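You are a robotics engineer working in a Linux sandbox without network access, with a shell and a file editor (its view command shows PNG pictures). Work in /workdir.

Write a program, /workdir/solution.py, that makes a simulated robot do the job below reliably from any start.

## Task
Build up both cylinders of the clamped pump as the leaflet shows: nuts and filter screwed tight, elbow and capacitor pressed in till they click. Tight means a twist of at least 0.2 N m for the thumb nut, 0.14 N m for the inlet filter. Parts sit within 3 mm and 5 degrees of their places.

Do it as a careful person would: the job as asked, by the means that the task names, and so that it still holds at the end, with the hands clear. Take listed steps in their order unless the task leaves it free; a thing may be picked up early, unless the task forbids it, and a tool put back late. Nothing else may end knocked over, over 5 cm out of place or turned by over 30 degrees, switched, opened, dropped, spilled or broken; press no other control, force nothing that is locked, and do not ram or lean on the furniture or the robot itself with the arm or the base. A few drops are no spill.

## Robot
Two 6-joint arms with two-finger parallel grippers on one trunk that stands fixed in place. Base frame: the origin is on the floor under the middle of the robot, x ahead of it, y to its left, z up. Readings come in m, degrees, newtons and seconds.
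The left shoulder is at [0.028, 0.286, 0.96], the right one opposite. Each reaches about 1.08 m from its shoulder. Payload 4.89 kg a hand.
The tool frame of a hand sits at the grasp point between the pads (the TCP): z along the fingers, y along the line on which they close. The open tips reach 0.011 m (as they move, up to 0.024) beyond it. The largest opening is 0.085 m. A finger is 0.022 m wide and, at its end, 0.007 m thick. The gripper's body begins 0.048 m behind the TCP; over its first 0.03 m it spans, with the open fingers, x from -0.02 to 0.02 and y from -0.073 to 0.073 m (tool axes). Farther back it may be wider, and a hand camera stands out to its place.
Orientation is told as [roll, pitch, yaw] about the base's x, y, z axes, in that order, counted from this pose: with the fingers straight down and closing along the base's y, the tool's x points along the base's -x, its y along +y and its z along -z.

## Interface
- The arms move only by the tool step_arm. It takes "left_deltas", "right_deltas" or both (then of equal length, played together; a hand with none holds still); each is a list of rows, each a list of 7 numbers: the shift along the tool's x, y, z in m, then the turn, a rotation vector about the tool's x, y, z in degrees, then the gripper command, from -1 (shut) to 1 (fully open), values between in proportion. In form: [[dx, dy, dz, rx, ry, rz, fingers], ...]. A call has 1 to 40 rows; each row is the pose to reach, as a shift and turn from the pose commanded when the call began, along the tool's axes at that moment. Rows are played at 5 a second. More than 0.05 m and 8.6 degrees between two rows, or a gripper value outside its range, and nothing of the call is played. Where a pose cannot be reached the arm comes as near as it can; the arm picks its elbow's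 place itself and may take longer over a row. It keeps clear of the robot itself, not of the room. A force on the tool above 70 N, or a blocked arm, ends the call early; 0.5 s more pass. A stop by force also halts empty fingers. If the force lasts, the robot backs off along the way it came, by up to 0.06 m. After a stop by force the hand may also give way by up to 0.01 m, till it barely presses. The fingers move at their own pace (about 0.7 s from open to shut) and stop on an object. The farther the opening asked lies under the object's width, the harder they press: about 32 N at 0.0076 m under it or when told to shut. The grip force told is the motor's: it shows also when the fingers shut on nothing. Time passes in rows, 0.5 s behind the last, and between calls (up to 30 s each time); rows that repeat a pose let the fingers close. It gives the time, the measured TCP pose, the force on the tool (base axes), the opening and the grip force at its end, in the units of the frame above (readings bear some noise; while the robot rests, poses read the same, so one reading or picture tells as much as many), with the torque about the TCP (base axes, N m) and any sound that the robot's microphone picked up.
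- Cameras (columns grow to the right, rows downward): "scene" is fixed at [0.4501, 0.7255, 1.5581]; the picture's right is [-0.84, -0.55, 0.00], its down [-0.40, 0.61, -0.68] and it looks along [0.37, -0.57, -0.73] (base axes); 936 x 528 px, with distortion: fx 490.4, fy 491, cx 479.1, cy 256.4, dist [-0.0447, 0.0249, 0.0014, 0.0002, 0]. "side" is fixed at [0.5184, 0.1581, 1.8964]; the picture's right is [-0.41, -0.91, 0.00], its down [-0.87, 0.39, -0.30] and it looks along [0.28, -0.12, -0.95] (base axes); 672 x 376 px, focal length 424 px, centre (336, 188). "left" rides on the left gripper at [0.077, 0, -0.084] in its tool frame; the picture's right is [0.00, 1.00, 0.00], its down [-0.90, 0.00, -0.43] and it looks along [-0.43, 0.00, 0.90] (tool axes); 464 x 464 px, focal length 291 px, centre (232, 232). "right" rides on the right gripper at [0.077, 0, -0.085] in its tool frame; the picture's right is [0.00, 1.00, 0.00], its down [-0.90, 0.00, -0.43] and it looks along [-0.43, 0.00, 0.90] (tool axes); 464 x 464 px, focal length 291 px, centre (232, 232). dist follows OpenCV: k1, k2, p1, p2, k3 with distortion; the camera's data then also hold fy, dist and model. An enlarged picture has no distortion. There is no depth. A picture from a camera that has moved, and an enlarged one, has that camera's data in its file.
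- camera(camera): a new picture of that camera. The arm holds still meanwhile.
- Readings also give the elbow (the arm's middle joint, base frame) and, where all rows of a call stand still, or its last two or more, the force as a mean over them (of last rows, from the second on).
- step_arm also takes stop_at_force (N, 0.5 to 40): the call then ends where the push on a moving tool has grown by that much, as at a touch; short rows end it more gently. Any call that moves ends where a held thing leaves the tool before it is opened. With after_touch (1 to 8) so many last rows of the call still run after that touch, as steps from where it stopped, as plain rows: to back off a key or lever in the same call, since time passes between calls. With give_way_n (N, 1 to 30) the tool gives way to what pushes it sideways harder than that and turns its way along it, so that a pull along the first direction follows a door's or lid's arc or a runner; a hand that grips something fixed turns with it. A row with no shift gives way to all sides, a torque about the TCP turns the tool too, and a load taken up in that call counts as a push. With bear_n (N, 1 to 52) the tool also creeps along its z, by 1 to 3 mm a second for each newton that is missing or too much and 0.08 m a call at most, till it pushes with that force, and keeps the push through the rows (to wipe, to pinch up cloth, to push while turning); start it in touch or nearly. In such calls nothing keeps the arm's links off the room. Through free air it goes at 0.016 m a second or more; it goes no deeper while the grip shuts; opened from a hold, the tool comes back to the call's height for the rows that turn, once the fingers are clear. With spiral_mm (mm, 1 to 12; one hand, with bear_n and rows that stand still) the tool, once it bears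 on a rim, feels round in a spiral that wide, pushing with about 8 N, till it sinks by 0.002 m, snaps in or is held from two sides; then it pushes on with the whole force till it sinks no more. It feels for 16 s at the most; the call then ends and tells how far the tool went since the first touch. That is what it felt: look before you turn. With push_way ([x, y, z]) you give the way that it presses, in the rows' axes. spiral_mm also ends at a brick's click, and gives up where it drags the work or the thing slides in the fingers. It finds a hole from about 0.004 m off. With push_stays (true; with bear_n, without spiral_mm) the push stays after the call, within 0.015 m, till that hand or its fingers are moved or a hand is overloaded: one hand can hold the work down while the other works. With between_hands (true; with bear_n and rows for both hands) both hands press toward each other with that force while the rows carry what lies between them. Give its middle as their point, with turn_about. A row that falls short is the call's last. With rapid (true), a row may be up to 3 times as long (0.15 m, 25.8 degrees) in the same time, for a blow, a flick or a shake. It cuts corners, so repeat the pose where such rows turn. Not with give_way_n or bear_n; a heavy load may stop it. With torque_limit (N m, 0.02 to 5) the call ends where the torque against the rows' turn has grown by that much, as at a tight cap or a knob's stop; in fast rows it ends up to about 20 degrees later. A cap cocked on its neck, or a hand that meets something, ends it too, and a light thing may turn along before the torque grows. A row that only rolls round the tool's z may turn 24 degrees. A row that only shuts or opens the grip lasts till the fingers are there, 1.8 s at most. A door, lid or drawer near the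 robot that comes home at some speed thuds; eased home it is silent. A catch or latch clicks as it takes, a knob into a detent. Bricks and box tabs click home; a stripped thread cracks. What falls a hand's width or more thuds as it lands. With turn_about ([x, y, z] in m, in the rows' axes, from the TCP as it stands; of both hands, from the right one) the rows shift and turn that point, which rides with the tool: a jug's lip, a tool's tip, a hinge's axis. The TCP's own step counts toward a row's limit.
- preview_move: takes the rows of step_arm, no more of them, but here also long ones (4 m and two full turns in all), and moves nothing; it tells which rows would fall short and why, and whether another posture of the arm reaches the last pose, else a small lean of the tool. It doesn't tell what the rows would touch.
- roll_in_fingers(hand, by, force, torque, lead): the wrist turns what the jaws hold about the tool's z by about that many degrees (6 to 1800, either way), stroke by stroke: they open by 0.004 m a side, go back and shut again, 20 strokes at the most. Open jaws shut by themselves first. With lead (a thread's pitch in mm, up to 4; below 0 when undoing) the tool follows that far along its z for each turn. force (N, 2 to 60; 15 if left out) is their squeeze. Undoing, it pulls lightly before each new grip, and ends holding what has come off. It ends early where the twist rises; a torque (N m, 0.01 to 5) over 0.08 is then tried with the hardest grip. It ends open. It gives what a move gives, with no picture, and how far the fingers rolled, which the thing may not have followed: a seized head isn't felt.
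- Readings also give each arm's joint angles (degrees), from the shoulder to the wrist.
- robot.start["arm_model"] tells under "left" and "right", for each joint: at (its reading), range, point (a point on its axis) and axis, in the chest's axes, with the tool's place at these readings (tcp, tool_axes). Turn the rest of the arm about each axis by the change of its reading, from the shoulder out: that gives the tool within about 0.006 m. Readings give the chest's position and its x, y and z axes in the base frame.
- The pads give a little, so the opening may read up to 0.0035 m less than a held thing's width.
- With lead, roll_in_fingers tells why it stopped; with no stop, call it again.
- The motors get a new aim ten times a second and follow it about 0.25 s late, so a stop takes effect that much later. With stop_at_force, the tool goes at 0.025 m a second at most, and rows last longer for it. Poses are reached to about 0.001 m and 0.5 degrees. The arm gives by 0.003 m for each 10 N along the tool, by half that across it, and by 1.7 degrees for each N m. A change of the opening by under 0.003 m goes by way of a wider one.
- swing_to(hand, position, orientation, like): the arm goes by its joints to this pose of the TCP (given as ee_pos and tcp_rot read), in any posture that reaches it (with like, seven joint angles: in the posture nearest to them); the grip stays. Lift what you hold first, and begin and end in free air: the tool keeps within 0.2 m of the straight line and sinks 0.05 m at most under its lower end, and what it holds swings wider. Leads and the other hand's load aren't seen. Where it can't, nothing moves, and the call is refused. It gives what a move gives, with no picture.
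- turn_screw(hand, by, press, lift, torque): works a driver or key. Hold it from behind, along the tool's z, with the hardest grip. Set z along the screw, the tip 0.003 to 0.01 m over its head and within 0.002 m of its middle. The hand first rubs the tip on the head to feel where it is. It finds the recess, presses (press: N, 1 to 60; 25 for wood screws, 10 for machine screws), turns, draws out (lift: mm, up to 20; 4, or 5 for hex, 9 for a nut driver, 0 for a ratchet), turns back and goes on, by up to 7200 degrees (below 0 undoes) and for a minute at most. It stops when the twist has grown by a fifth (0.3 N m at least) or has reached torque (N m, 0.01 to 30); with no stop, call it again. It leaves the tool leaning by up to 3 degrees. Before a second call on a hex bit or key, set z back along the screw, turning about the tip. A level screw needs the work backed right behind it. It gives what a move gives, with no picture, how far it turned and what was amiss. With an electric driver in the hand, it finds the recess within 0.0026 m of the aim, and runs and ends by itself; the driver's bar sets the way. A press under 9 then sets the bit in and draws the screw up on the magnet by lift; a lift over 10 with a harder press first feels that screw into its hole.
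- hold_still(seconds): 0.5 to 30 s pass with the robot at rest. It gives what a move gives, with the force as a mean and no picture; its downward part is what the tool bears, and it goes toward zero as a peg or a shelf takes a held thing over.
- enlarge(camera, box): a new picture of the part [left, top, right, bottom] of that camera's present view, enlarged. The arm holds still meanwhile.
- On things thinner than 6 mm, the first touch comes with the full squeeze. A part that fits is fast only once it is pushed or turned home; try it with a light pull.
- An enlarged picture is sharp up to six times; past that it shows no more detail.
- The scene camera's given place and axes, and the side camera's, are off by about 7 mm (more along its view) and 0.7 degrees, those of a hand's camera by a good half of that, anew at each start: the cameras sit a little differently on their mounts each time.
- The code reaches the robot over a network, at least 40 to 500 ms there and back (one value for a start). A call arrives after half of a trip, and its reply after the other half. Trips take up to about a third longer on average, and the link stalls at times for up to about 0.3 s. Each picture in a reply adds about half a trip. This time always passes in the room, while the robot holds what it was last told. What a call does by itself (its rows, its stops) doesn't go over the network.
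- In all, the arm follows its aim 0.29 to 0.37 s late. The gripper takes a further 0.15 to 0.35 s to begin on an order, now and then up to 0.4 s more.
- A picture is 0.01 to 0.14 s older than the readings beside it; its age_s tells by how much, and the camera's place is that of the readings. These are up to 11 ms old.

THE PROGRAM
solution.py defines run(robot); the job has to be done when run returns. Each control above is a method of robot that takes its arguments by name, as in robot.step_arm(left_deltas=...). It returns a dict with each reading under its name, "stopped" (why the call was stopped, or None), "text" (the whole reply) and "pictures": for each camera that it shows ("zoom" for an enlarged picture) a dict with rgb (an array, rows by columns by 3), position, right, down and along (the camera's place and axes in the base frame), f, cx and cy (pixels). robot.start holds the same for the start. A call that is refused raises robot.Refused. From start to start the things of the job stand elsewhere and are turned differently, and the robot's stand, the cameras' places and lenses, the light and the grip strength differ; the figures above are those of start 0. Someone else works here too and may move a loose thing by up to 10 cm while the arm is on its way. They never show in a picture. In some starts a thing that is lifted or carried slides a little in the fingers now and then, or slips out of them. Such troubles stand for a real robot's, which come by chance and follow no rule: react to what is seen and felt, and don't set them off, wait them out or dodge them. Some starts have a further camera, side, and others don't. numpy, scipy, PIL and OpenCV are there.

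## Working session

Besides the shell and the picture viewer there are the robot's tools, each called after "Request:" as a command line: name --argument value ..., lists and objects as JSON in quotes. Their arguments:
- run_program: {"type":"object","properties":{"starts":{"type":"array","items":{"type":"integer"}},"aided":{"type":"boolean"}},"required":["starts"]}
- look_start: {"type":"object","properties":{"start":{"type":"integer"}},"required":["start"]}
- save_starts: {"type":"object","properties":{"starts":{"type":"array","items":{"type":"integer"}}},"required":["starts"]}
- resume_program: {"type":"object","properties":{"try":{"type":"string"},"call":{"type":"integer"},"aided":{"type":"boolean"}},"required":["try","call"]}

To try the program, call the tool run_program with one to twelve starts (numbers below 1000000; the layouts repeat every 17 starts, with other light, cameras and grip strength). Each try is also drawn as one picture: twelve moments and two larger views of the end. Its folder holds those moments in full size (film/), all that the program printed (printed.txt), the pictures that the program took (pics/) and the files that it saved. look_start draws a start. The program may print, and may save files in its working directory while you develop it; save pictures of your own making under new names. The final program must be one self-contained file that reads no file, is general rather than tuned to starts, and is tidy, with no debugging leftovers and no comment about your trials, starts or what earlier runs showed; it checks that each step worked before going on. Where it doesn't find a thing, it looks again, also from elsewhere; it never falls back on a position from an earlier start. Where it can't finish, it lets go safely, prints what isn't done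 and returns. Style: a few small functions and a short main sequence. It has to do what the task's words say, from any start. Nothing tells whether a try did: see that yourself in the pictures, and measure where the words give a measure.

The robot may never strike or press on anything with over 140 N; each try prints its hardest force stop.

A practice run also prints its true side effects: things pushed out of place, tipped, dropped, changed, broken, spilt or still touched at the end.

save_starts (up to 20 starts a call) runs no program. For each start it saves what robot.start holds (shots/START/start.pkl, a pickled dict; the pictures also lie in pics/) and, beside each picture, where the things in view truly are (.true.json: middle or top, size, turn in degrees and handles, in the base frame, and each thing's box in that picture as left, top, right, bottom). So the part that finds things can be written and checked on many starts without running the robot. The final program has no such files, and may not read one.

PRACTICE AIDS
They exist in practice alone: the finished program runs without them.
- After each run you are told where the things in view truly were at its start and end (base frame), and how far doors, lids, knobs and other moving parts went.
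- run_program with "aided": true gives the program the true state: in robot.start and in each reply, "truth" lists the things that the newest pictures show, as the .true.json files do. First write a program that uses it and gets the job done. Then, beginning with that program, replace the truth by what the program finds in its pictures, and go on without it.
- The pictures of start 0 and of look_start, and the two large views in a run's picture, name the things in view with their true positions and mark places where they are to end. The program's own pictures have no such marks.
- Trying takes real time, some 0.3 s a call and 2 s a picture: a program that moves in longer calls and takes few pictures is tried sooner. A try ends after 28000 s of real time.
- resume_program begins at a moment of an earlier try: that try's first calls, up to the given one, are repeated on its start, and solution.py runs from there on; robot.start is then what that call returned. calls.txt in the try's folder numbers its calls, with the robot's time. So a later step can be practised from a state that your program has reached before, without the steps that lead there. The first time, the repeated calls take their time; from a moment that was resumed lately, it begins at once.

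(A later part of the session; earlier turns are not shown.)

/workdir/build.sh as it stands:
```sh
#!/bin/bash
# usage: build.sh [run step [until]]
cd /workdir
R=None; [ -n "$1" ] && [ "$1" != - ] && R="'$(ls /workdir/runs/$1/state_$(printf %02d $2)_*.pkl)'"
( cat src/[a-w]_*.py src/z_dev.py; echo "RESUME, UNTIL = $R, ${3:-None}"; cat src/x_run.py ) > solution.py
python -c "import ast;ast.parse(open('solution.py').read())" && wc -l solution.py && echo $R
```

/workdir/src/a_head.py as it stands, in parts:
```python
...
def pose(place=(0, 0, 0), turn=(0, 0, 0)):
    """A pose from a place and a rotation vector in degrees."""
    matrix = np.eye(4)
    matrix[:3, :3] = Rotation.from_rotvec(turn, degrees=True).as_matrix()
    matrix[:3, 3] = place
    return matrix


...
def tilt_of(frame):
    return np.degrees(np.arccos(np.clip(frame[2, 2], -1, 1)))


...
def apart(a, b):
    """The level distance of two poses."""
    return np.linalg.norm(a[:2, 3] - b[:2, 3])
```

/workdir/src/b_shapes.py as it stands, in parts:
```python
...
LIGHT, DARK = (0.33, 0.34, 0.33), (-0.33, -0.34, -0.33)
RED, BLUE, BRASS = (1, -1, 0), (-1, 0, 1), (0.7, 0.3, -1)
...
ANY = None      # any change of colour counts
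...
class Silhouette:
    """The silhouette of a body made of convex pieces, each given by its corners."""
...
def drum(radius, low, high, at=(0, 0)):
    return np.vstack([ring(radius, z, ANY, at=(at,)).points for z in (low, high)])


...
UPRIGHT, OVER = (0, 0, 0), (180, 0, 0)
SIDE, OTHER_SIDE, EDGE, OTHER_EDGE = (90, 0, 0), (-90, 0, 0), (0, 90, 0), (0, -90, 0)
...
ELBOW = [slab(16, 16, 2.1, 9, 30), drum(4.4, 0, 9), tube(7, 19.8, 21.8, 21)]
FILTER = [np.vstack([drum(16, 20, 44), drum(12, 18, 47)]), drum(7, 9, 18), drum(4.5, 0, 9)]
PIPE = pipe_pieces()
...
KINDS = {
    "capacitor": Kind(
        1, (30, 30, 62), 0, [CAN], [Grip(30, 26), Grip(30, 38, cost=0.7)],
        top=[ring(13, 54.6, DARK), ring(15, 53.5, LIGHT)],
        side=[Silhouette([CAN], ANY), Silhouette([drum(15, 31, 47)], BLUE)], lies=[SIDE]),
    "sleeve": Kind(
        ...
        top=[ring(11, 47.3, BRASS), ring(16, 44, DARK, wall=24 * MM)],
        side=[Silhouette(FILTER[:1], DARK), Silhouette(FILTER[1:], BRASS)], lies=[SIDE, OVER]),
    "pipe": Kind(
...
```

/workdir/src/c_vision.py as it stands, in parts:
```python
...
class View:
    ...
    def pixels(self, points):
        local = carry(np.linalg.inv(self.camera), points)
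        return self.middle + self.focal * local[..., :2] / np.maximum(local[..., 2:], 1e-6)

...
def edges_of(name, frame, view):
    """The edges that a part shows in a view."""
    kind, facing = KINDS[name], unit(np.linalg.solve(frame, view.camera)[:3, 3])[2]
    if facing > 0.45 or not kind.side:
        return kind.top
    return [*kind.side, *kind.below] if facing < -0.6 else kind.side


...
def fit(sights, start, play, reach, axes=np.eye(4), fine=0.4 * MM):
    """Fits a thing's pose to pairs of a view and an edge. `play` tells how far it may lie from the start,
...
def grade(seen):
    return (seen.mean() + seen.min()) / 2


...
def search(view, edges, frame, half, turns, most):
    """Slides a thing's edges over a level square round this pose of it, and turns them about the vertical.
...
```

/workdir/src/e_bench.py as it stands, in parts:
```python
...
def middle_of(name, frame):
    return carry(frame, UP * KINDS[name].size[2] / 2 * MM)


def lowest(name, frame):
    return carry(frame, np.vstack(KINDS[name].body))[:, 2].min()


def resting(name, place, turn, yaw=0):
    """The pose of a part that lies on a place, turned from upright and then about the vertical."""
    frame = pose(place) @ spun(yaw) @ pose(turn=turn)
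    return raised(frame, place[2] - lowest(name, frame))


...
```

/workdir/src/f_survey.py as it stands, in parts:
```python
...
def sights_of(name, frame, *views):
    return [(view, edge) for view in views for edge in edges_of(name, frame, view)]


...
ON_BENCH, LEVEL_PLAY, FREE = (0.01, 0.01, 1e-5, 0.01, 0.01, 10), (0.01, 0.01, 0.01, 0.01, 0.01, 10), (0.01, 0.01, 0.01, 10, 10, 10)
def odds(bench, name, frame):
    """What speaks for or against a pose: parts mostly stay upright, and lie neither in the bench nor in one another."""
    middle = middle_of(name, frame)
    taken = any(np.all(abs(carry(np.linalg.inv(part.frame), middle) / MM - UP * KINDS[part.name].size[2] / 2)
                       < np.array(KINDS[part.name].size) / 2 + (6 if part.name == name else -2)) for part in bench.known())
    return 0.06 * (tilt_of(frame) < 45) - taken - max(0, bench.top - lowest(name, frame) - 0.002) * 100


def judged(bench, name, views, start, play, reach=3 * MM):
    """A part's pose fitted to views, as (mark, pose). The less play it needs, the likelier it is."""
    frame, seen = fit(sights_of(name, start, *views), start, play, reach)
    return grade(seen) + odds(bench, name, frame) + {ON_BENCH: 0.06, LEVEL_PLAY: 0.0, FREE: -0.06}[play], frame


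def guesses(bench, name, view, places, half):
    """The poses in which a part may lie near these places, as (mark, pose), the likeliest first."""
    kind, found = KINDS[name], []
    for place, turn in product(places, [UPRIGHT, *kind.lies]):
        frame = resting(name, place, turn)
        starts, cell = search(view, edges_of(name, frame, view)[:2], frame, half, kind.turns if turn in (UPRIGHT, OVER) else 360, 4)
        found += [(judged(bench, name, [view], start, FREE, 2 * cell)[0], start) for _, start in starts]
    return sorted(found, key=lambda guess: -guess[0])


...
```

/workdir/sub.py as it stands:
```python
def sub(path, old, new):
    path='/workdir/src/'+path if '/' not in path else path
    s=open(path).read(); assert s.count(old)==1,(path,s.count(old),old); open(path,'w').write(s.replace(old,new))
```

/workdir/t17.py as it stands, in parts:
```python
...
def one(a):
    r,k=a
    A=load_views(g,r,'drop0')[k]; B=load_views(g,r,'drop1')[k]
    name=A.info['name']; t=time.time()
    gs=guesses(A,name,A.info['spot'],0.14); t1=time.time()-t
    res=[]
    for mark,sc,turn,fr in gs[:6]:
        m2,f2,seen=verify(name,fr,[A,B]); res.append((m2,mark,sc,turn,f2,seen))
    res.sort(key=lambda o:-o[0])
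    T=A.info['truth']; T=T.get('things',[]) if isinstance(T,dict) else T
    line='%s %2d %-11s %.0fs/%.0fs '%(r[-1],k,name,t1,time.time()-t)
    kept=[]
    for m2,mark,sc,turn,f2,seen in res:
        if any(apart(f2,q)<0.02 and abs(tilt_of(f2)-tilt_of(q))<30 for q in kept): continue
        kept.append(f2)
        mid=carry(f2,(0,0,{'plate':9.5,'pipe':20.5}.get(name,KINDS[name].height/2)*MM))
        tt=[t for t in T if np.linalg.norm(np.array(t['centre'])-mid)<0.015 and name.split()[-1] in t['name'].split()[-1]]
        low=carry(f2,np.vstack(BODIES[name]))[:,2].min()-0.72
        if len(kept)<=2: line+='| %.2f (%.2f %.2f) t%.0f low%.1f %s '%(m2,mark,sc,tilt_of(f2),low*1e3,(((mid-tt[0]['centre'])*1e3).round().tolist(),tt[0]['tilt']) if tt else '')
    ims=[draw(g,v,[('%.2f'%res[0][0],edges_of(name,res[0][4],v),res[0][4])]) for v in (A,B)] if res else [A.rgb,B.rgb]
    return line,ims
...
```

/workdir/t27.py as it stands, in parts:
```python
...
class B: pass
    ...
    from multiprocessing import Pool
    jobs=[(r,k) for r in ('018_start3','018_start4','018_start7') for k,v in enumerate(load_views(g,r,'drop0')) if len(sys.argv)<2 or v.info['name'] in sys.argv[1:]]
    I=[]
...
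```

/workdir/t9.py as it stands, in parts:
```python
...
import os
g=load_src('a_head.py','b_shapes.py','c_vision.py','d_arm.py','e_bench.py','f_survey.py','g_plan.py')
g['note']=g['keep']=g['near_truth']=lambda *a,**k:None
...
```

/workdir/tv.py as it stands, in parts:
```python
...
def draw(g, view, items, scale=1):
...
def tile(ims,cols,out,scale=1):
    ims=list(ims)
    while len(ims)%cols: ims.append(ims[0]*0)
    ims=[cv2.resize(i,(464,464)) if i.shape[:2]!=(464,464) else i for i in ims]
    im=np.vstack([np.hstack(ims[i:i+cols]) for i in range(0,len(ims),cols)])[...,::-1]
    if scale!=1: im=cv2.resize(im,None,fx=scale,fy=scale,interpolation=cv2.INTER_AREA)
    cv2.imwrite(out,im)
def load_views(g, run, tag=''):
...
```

View /workdir/tmp/v.png

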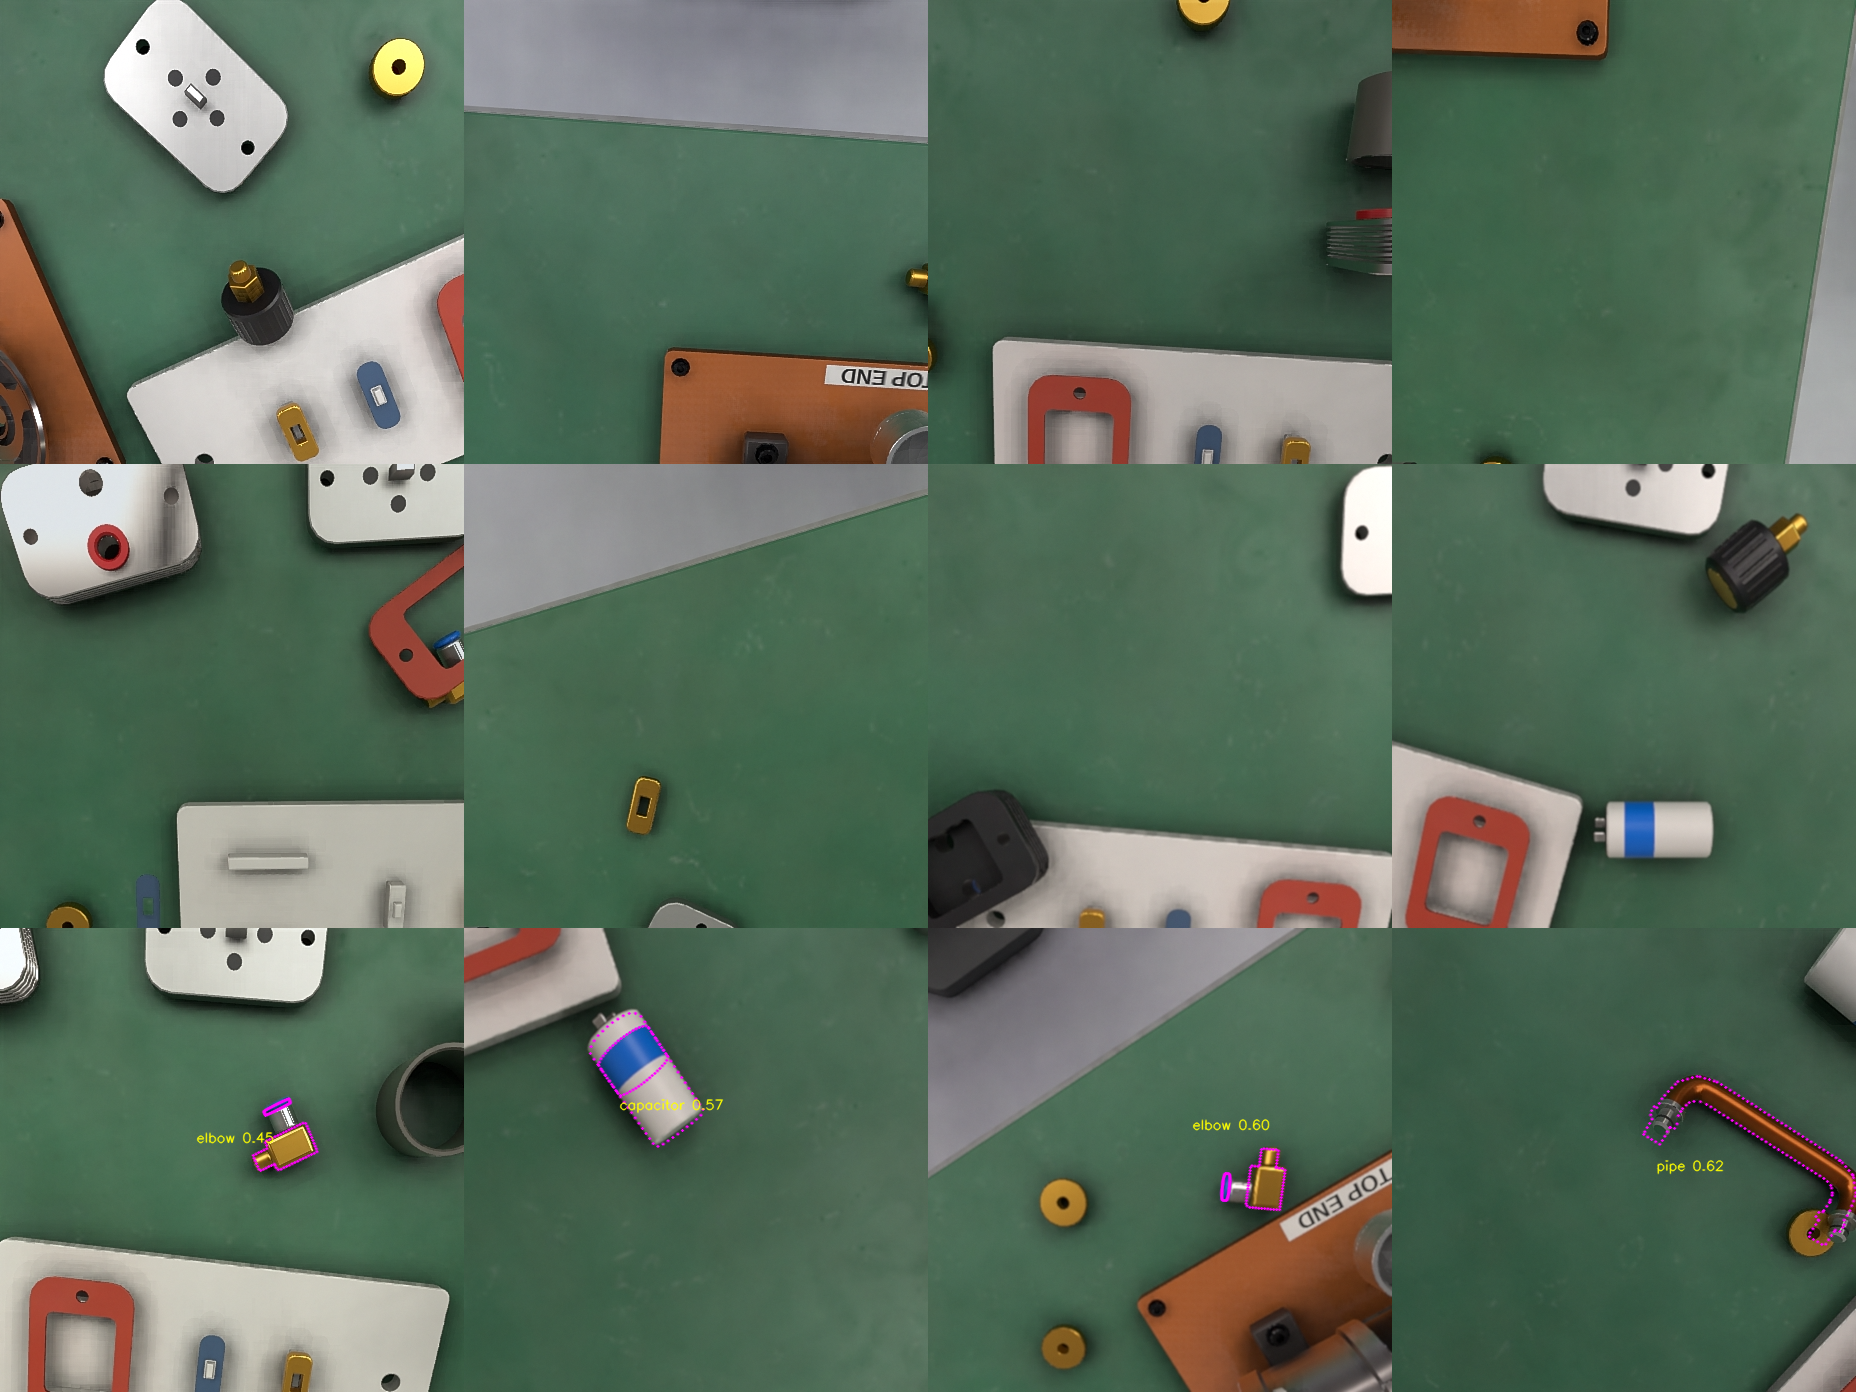

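```bash
cd /workdir && cat > t28.py <<'EOF'
from t27 import *
b=B(); b.top=0.72; b.known=lambda:[]
ims=[]
for r,k in (('018_start7',5),('018_start3',5),('018_start4',6),('018_start7',0)):
  for tag in ('drop0','drop1'):
    A=load_views(g,r,tag)[k]; name=A.info['name']; spot=np.r_[A.info['spot'][:2],0.72]; out=[]
    for turn in KINDS[name].lies:
        fr=resting(name,spot,turn)
        starts,cell=search(A,edges_of(name,fr,A)[:2],fr,0.14,360 if turn!=OVER else 0,4)
        for sc,st in starts:
            f,seen=fit(sights_of(name,st,A),st,FREE,2*cell); out.append((grade(seen),sc,turn,seen,f))
    out.sort(key=lambda o:-o[0])
    for o in out[:3]: print(r,tag,name,'%.2f %.2f'%o[:2],o[2],o[3]*100,'t%.0f'%tilt_of(o[4]),o[4][:3,3]*1e3)
    f=out[0][4]; im=draw(g,A,[('',edges_of(name,f,A),f)],3); u=(A.pixels(middle_of(name,f))*3).astype(int).clip(232,1160)
    ims.append(im[u[1]-232:u[1]+232,u[0]-232:u[0]+232])
tile(ims,4,'tmp/v.png')
EOF
OMP_NUM_THREADS=1 python t28.py
```

```text
018_start7 drop0 filter 0.34 0.50 (90, 0, 0) [83.1 17.9] t97 [734.6 599.5 742.5]
018_start7 drop0 filter 0.29 0.68 (90, 0, 0) [50.3 22. ] t98 [681.2 641.4 736.4]
018_start7 drop0 filter 0.23 0.50 (90, 0, 0) [23.8 22.3] t90 [855.7 534.9 738.5]
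018_start7 drop1 filter 0.53 0.63 (90, 0, 0) [70.5 46.7] t87 [685.3 640.9 733.5]
018_start7 drop1 filter 0.24 0.52 (90, 0, 0) [21.1 34.1] t94 [861.7 493.2 738.4]
018_start7 drop1 filter 0.17 0.54 (90, 0, 0) [10.7 37.8] t95 [868.2 534.4 740. ]
018_start3 drop0 filter 0.38 0.56 (180, 0, 0) [28.6 64.7] t173 [774.5 178.6 769.9]
018_start3 drop0 filter 0.37 0.66 (90, 0, 0) [47.6 33.9] t87 [757.5 173.  737.6]
018_start3 drop0 filter 0.25 0.31 (180, 0, 0) [18.2 43.8] t174 [861.1 177.9 765.7]
018_start3 drop1 filter 0.25 0.38 (180, 0, 0) [14.5 58.6] t177 [775.7 176.8 763.3]
018_start3 drop1 filter 0.24 0.43 (90, 0, 0) [22.7 29.7] t91 [862.  274.8 740.1]
018_start3 drop1 filter 0.24 0.33 (180, 0, 0) [12.3 59.4] t171 [840.2 182.3 766.5]
018_start4 drop0 elbow 0.66 0.77 (0, 90, 0) [58.3 88.8] t82 [ 762.1 -327.4  734.2]
018_start4 drop0 elbow 0.46 0.63 (0, -90, 0) [32.8 87.5] t81 [ 741.3 -292.9  735.3]
018_start4 drop0 elbow 0.36 0.33 (180, 0, 0) [22.2 75.7] t174 [ 875.3 -324.8  757.2]
018_start4 drop1 elbow 0.78 0.81 (0, 90, 0) [74.3 89.3] t93 [ 763.  -326.8  727.5]
018_start4 drop1 elbow 0.41 0.60 (0, -90, 0) [31.  71.4] t88 [ 741.6 -292.4  730.5]
018_start4 drop1 elbow 0.35 0.49 (90, 0, 0) [76.7 21.4] t96 [ 765.5 -326.6  724.5]
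018_start7 drop0 capacitor 0.68 0.77 (90, 0, 0) [78.6 64.3] t86 [838.2 635.8 734.5]
018_start7 drop0 capacitor 0.46 0.49 (90, 0, 0) [40.5 64.3] t89 [854.5 560.8 736.4]
018_start7 drop0 capacitor 0.17 0.23 (90, 0, 0) [53.6  5.4] t93 [845.  605.1 738.1]
018_start7 drop1 capacitor 0.70 0.78 (90, 0, 0) [85.7 64.3] t86 [841.9 635.  730.4]
018_start7 drop1 capacitor 0.45 0.47 (90, 0, 0) [38.1 66.1] t90 [855.1 560.  734.3]
018_start7 drop1 capacitor 0.21 0.27 (90, 0, 0) [19. 27.] t87 [806.5 582.7 736.6]
```

View /workdir/tmp/v.png

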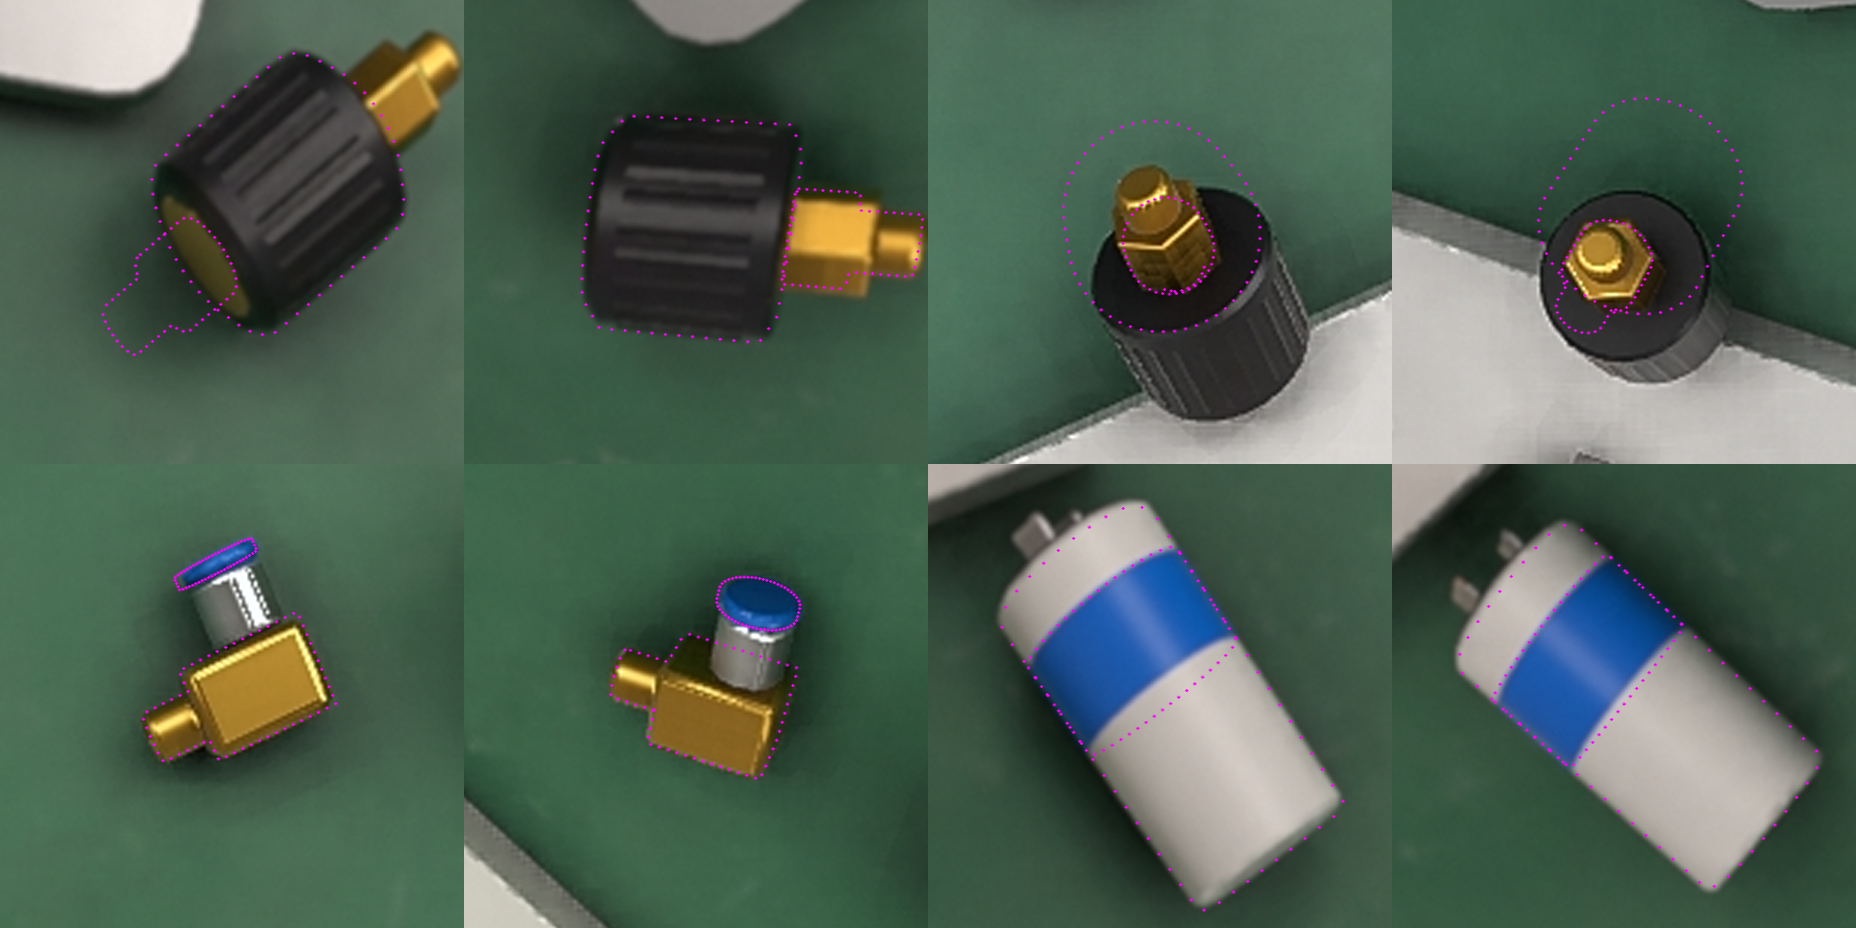

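```bash
cd /workdir && python - <<'EOF'
from sub import sub
sub('f_survey.py','''        found += [(judged(bench, name, [view], start, FREE, 2 * cell)[0], start) for _, start in starts]''',
'''        found += [((score + judged(bench, name, [view], start, FREE, 2 * cell)[0]) / 2, start) for score, start in starts]''')
EOF
cat > t29.py <<'EOF'
from t27 import *
b=B(); b.top=0.72; b.known=lambda:[]
ims=[]
def F(hexr,hexlow,hexhigh,low,bev,topr): return [np.vstack([drum(16,low+bev,44),drum(topr,low,47)]),drum(hexr,hexlow,hexhigh),drum(4.5,0,hexlow)]
V={'old':[Silhouette(FILTER[:1],DARK),Silhouette(FILTER[1:],BRASS)]}
for nm,f in (('a',FILTER),('b',F(7.6,9,19,19,1.5,14)),('c',F(7.6,8,19,19,1.5,14)),('d',F(7.6,8,20,20,1,15))):
    V[nm+'1']=[Silhouette(f,ANY),Silhouette(f[1:],BRASS)]; V[nm+'2']=[Silhouette(f[:1],ANY),Silhouette(f[1:],ANY)]; V[nm+'3']=[Silhouette(f[:1],ANY),Silhouette(f[1:],BRASS)]
A,Bv=[load_views(g,'018_start7',t)[5] for t in ('drop0','drop1')]
st=pose((0.683,0.641,0.736))
for nm,side in V.items():
    KINDS['filter'].side=side
    fr=resting('filter',np.r_[A.info['spot'][:2],0.72],SIDE)
    starts,cell=search(A,side,fr,0.14,360,4)
    sc,s=min(starts,key=lambda o:apart(o[1],st))
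    f,seen=fit(sights_of('filter',s,A,Bv),s,FREE,2*cell); f2,seen2=fit(sights_of('filter',s,A,Bv),s,ON_BENCH,2*cell)
    print(nm,[round(float(x[0]),2) for x in starts],'%.2f'%sc,seen*100,'t%.0f low %.1f'%(tilt_of(f),(lowest('filter',f)-0.72)*1e3),seen2*100)
    if nm in('a1','b1','c1','d1'):
      for W in (A,Bv):
        im=draw(g,W,[('',side,f)],3); u=(W.pixels(middle_of('filter',f))*3).astype(int).clip(232,1160)
        ims.append(im[u[1]-232:u[1]+232,u[0]-232:u[0]+232])
tile(ims,4,'tmp/v.png')
EOF
OMP_NUM_THREADS=1 python t29.py
```

```text
old [0.68, 0.5, 0.5, 0.48] 0.68 [88.3 18.9 75.1 46.1] t86 low 0.5 [43.3 26.  68.6 42.4]
a1 [0.61, 0.39, 0.39, 0.35] 0.61 [77.8 16.7 63.9 39.3] t91 low 1.2 [61.3 13.  66.8 42.9]
a2 [0.44, 0.41, 0.41, 0.4] 0.40 [82.9 21.4 44.6 14. ] t79 low -0.7 [54.6 19.7 46.7 13.5]
a3 [0.64, 0.42, 0.41, 0.41] 0.64 [73.2 17.  72.7 37.3] t87 low 0.6 [62.5 13.  71.7 39.3]
b1 [0.6, 0.39, 0.38, 0.33] 0.60 [85.5 18.2 71.2 59.6] t91 low 0.5 [64.7 13.2 69.3 53.4]
b2 [0.44, 0.44, 0.42, 0.4] 0.44 [82.1 22.8 41.2 18.2] t80 low 1.0 [51.6 21.4 45.1 13.5]
b3 [0.63, 0.41, 0.41, 0.4] 0.63 [78.6 20.3 82.  56.1] t88 low 0.7 [76.8  9.3 67.7 54.4]
c1 [0.6, 0.4, 0.38, 0.36] 0.60 [87.1 25.9 74.1 62.1] t91 low 0.7 [67.7 18.6 70.8 56.9]
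c2 [0.45, 0.43, 0.41, 0.39] 0.43 [73.2 22.4 41.3 20.1] t80 low 1.1 [49.7 21.4 44.1 16.9]
c3 [0.63, 0.41, 0.4, 0.4] 0.63 [80.4 24.5 76.7 60.3] t88 low 0.7 [78.6 18.6 67.7 58.6]
d1 [0.57, 0.39, 0.39, 0.34] 0.57 [87.3 23.6 70.1 55.4] t91 low 0.7 [74.6 18.5 63.7 69.6]
d2 [0.46, 0.41, 0.39, 0.38] 0.41 [74.4  0.  39.3 18.1] t82 low 2.2 [56.7  5.4 42.9 14.9]
d3 [0.61, 0.44, 0.41, 0.39] 0.61 [96.4 22.6 74.8 57.1] t90 low 0.8 [94.6 18.5 60.3 69.6]
```

View /workdir/tmp/v.png

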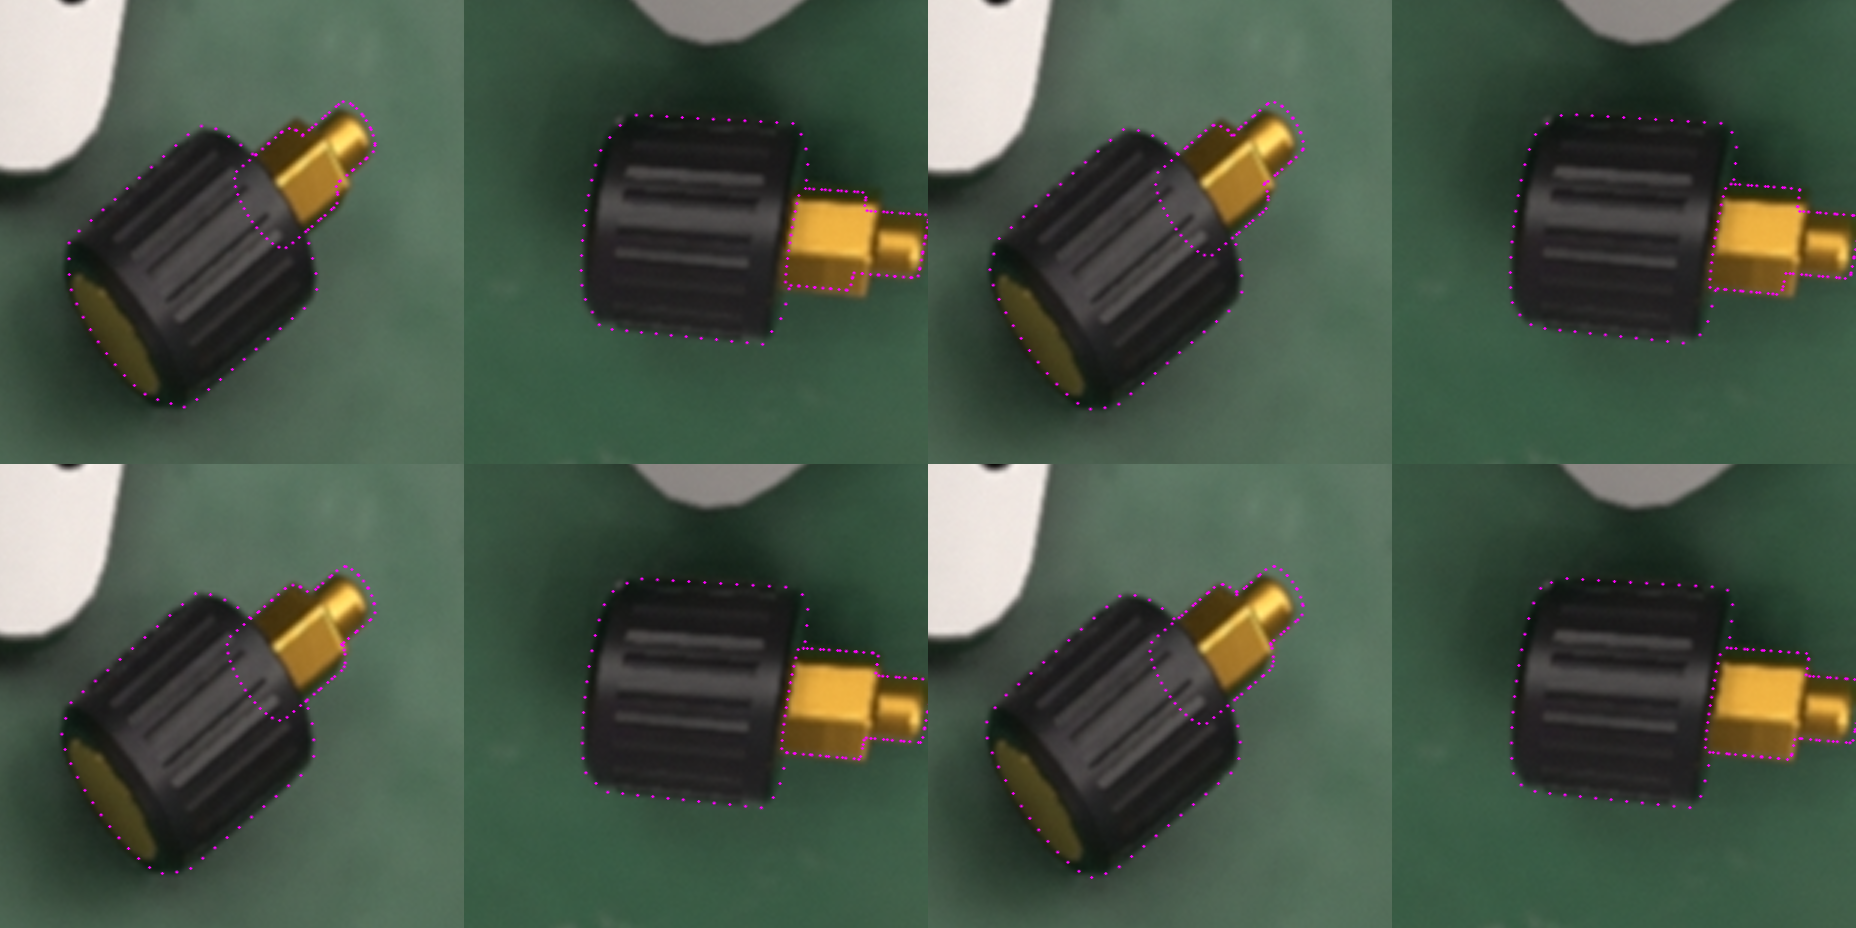

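```bash
cd /workdir && python - <<'EOF'
from sub import sub
sub('b_shapes.py','FILTER = [np.vstack([drum(16, 20, 44), drum(12, 18, 47)]), drum(7, 9, 18), drum(4.5, 0, 9)]','FILTER = [np.vstack([drum(16, 21, 44), drum(15, 20, 47)]), drum(7.6, 8, 20), drum(4.5, 0, 8)]')
sub('b_shapes.py','side=[Silhouette(FILTER[:1], DARK), Silhouette(FILTER[1:], BRASS)]','side=[Silhouette(FILTER[:1], ANY), Silhouette(FILTER[1:], BRASS)]')
sub('f_survey.py','    return grade(seen) + odds(bench, name, frame)','    return (2 * seen.mean() + seen.min()) / 3 + odds(bench, name, frame)')
EOF
./build.sh - && python -m pyflakes solution.py 2>/dev/null | head
```

```text
1610 solution.py
None
```

Request:
run_program --starts '[0,8,12,1001,1015,10]' --aided true

```text
start 0: the simulator could not run this start; take another

start 8: the simulator could not run this start; take another

start 12: the simulator could not run this start; take another

start 1001: the program ran to its end; ended at 1026 s after 429 calls; force stops 0; side effects: top reed0 on the floor; picture: runs/021_start1001/film.png
truly, at the start (base frame, m): short sleeve middle [0.62, -0.166, 0.737], turned -116.0 degrees; ported valve plate middle [0.729, 0.052, 0.73], turned -161.0 degrees; valve reed middle [0.887, 0.146, 0.742], turned -83.0 degrees; reed keeper middle [0.893, 0.099, 0.744], turned -83.0 degrees; head gasket middle [0.879, 0.218, 0.742], turned -83.0 degrees; inlet head middle [0.654, 0.195, 0.733], turned -85.0 degrees; short sleeve middle [0.633, -0.313, 0.737], turned -18.0 degrees; ported valve plate middle [0.66, -0.417, 0.73], turned -146.0 degrees; valve reed middle [0.84, -0.443, 0.742], turned -75.0 degrees; reed keeper middle [0.828, -0.397, 0.744], turned -75.0 degrees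; head gasket middle [0.859, -0.513, 0.742], turned -75.0 degrees; outlet head middle [0.674, -0.537, 0.733], turned -63.0 degrees; cross pipe middle [1.048, -0.475, 0.74], turned -104.0 degrees; thumb nut middle [0.881, -0.092, 0.726], turned 56.0 degrees; thumb nut middle [0.921, -0.037, 0.726], turned -18.0 degrees; thumb nut middle [0.656, -0.019, 0.726], turned 127.0 degrees
truly, at the end (base frame, m): short sleeve middle [0.791, -0.084, 0.859], turned -118.0 degrees; ported valve plate middle [0.791, -0.085, 0.886], turned -90.0 degrees; valve reed middle [0.249, 0.737, 0.007], turned 107.0 degrees; reed keeper middle [0.893, 0.099, 0.744], turned -83.0 degrees; head gasket middle [0.879, 0.218, 0.742], turned -83.0 degrees; inlet head middle [0.654, 0.195, 0.733], turned -85.0 degrees; short sleeve middle [0.79, -0.215, 0.859], turned -19.0 degrees; ported valve plate middle [0.79, -0.216, 0.886], turned -90.0 degrees; valve reed middle [0.791, -0.085, 0.887], turned -90.0 degrees; reed keeper middle [0.828, -0.397, 0.744], turned -75.0 degrees; head gasket middle [0.859, -0.513, 0.742], turned -75.0 degrees; outlet head middle [0.674, -0.537, 0.733], turned -63.0 degrees; cross pipe middle [1.048, -0.475, 0.74], turned -104.0 degrees; thumb nut middle [0.626, 0.056, 0.726], turned -64.0 degrees; thumb nut middle [0.921, -0.037, 0.726], turned -18.0 degrees; thumb nut middle [0.656, -0.019, 0.726], turned 127.0 degrees
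trying again: the reed lies askew in the fingers
trying again: the fingers have no hold on the reed
trying again: the fingers have no hold on the reed
trying again: the right arm did not arrive (stopped in row 19 (right hand): the held thing left the tool; the commanded pose is now the measured one)
the reed was not found; not put on: reed, keeper, keeper, gasket, gasket, inlet head, outlet head, nut, nut, nut, nut, elbow, filter, pipe

start 1015: the simulator could not run this start; take another

start 10: the simulator could not run this start; take another
```

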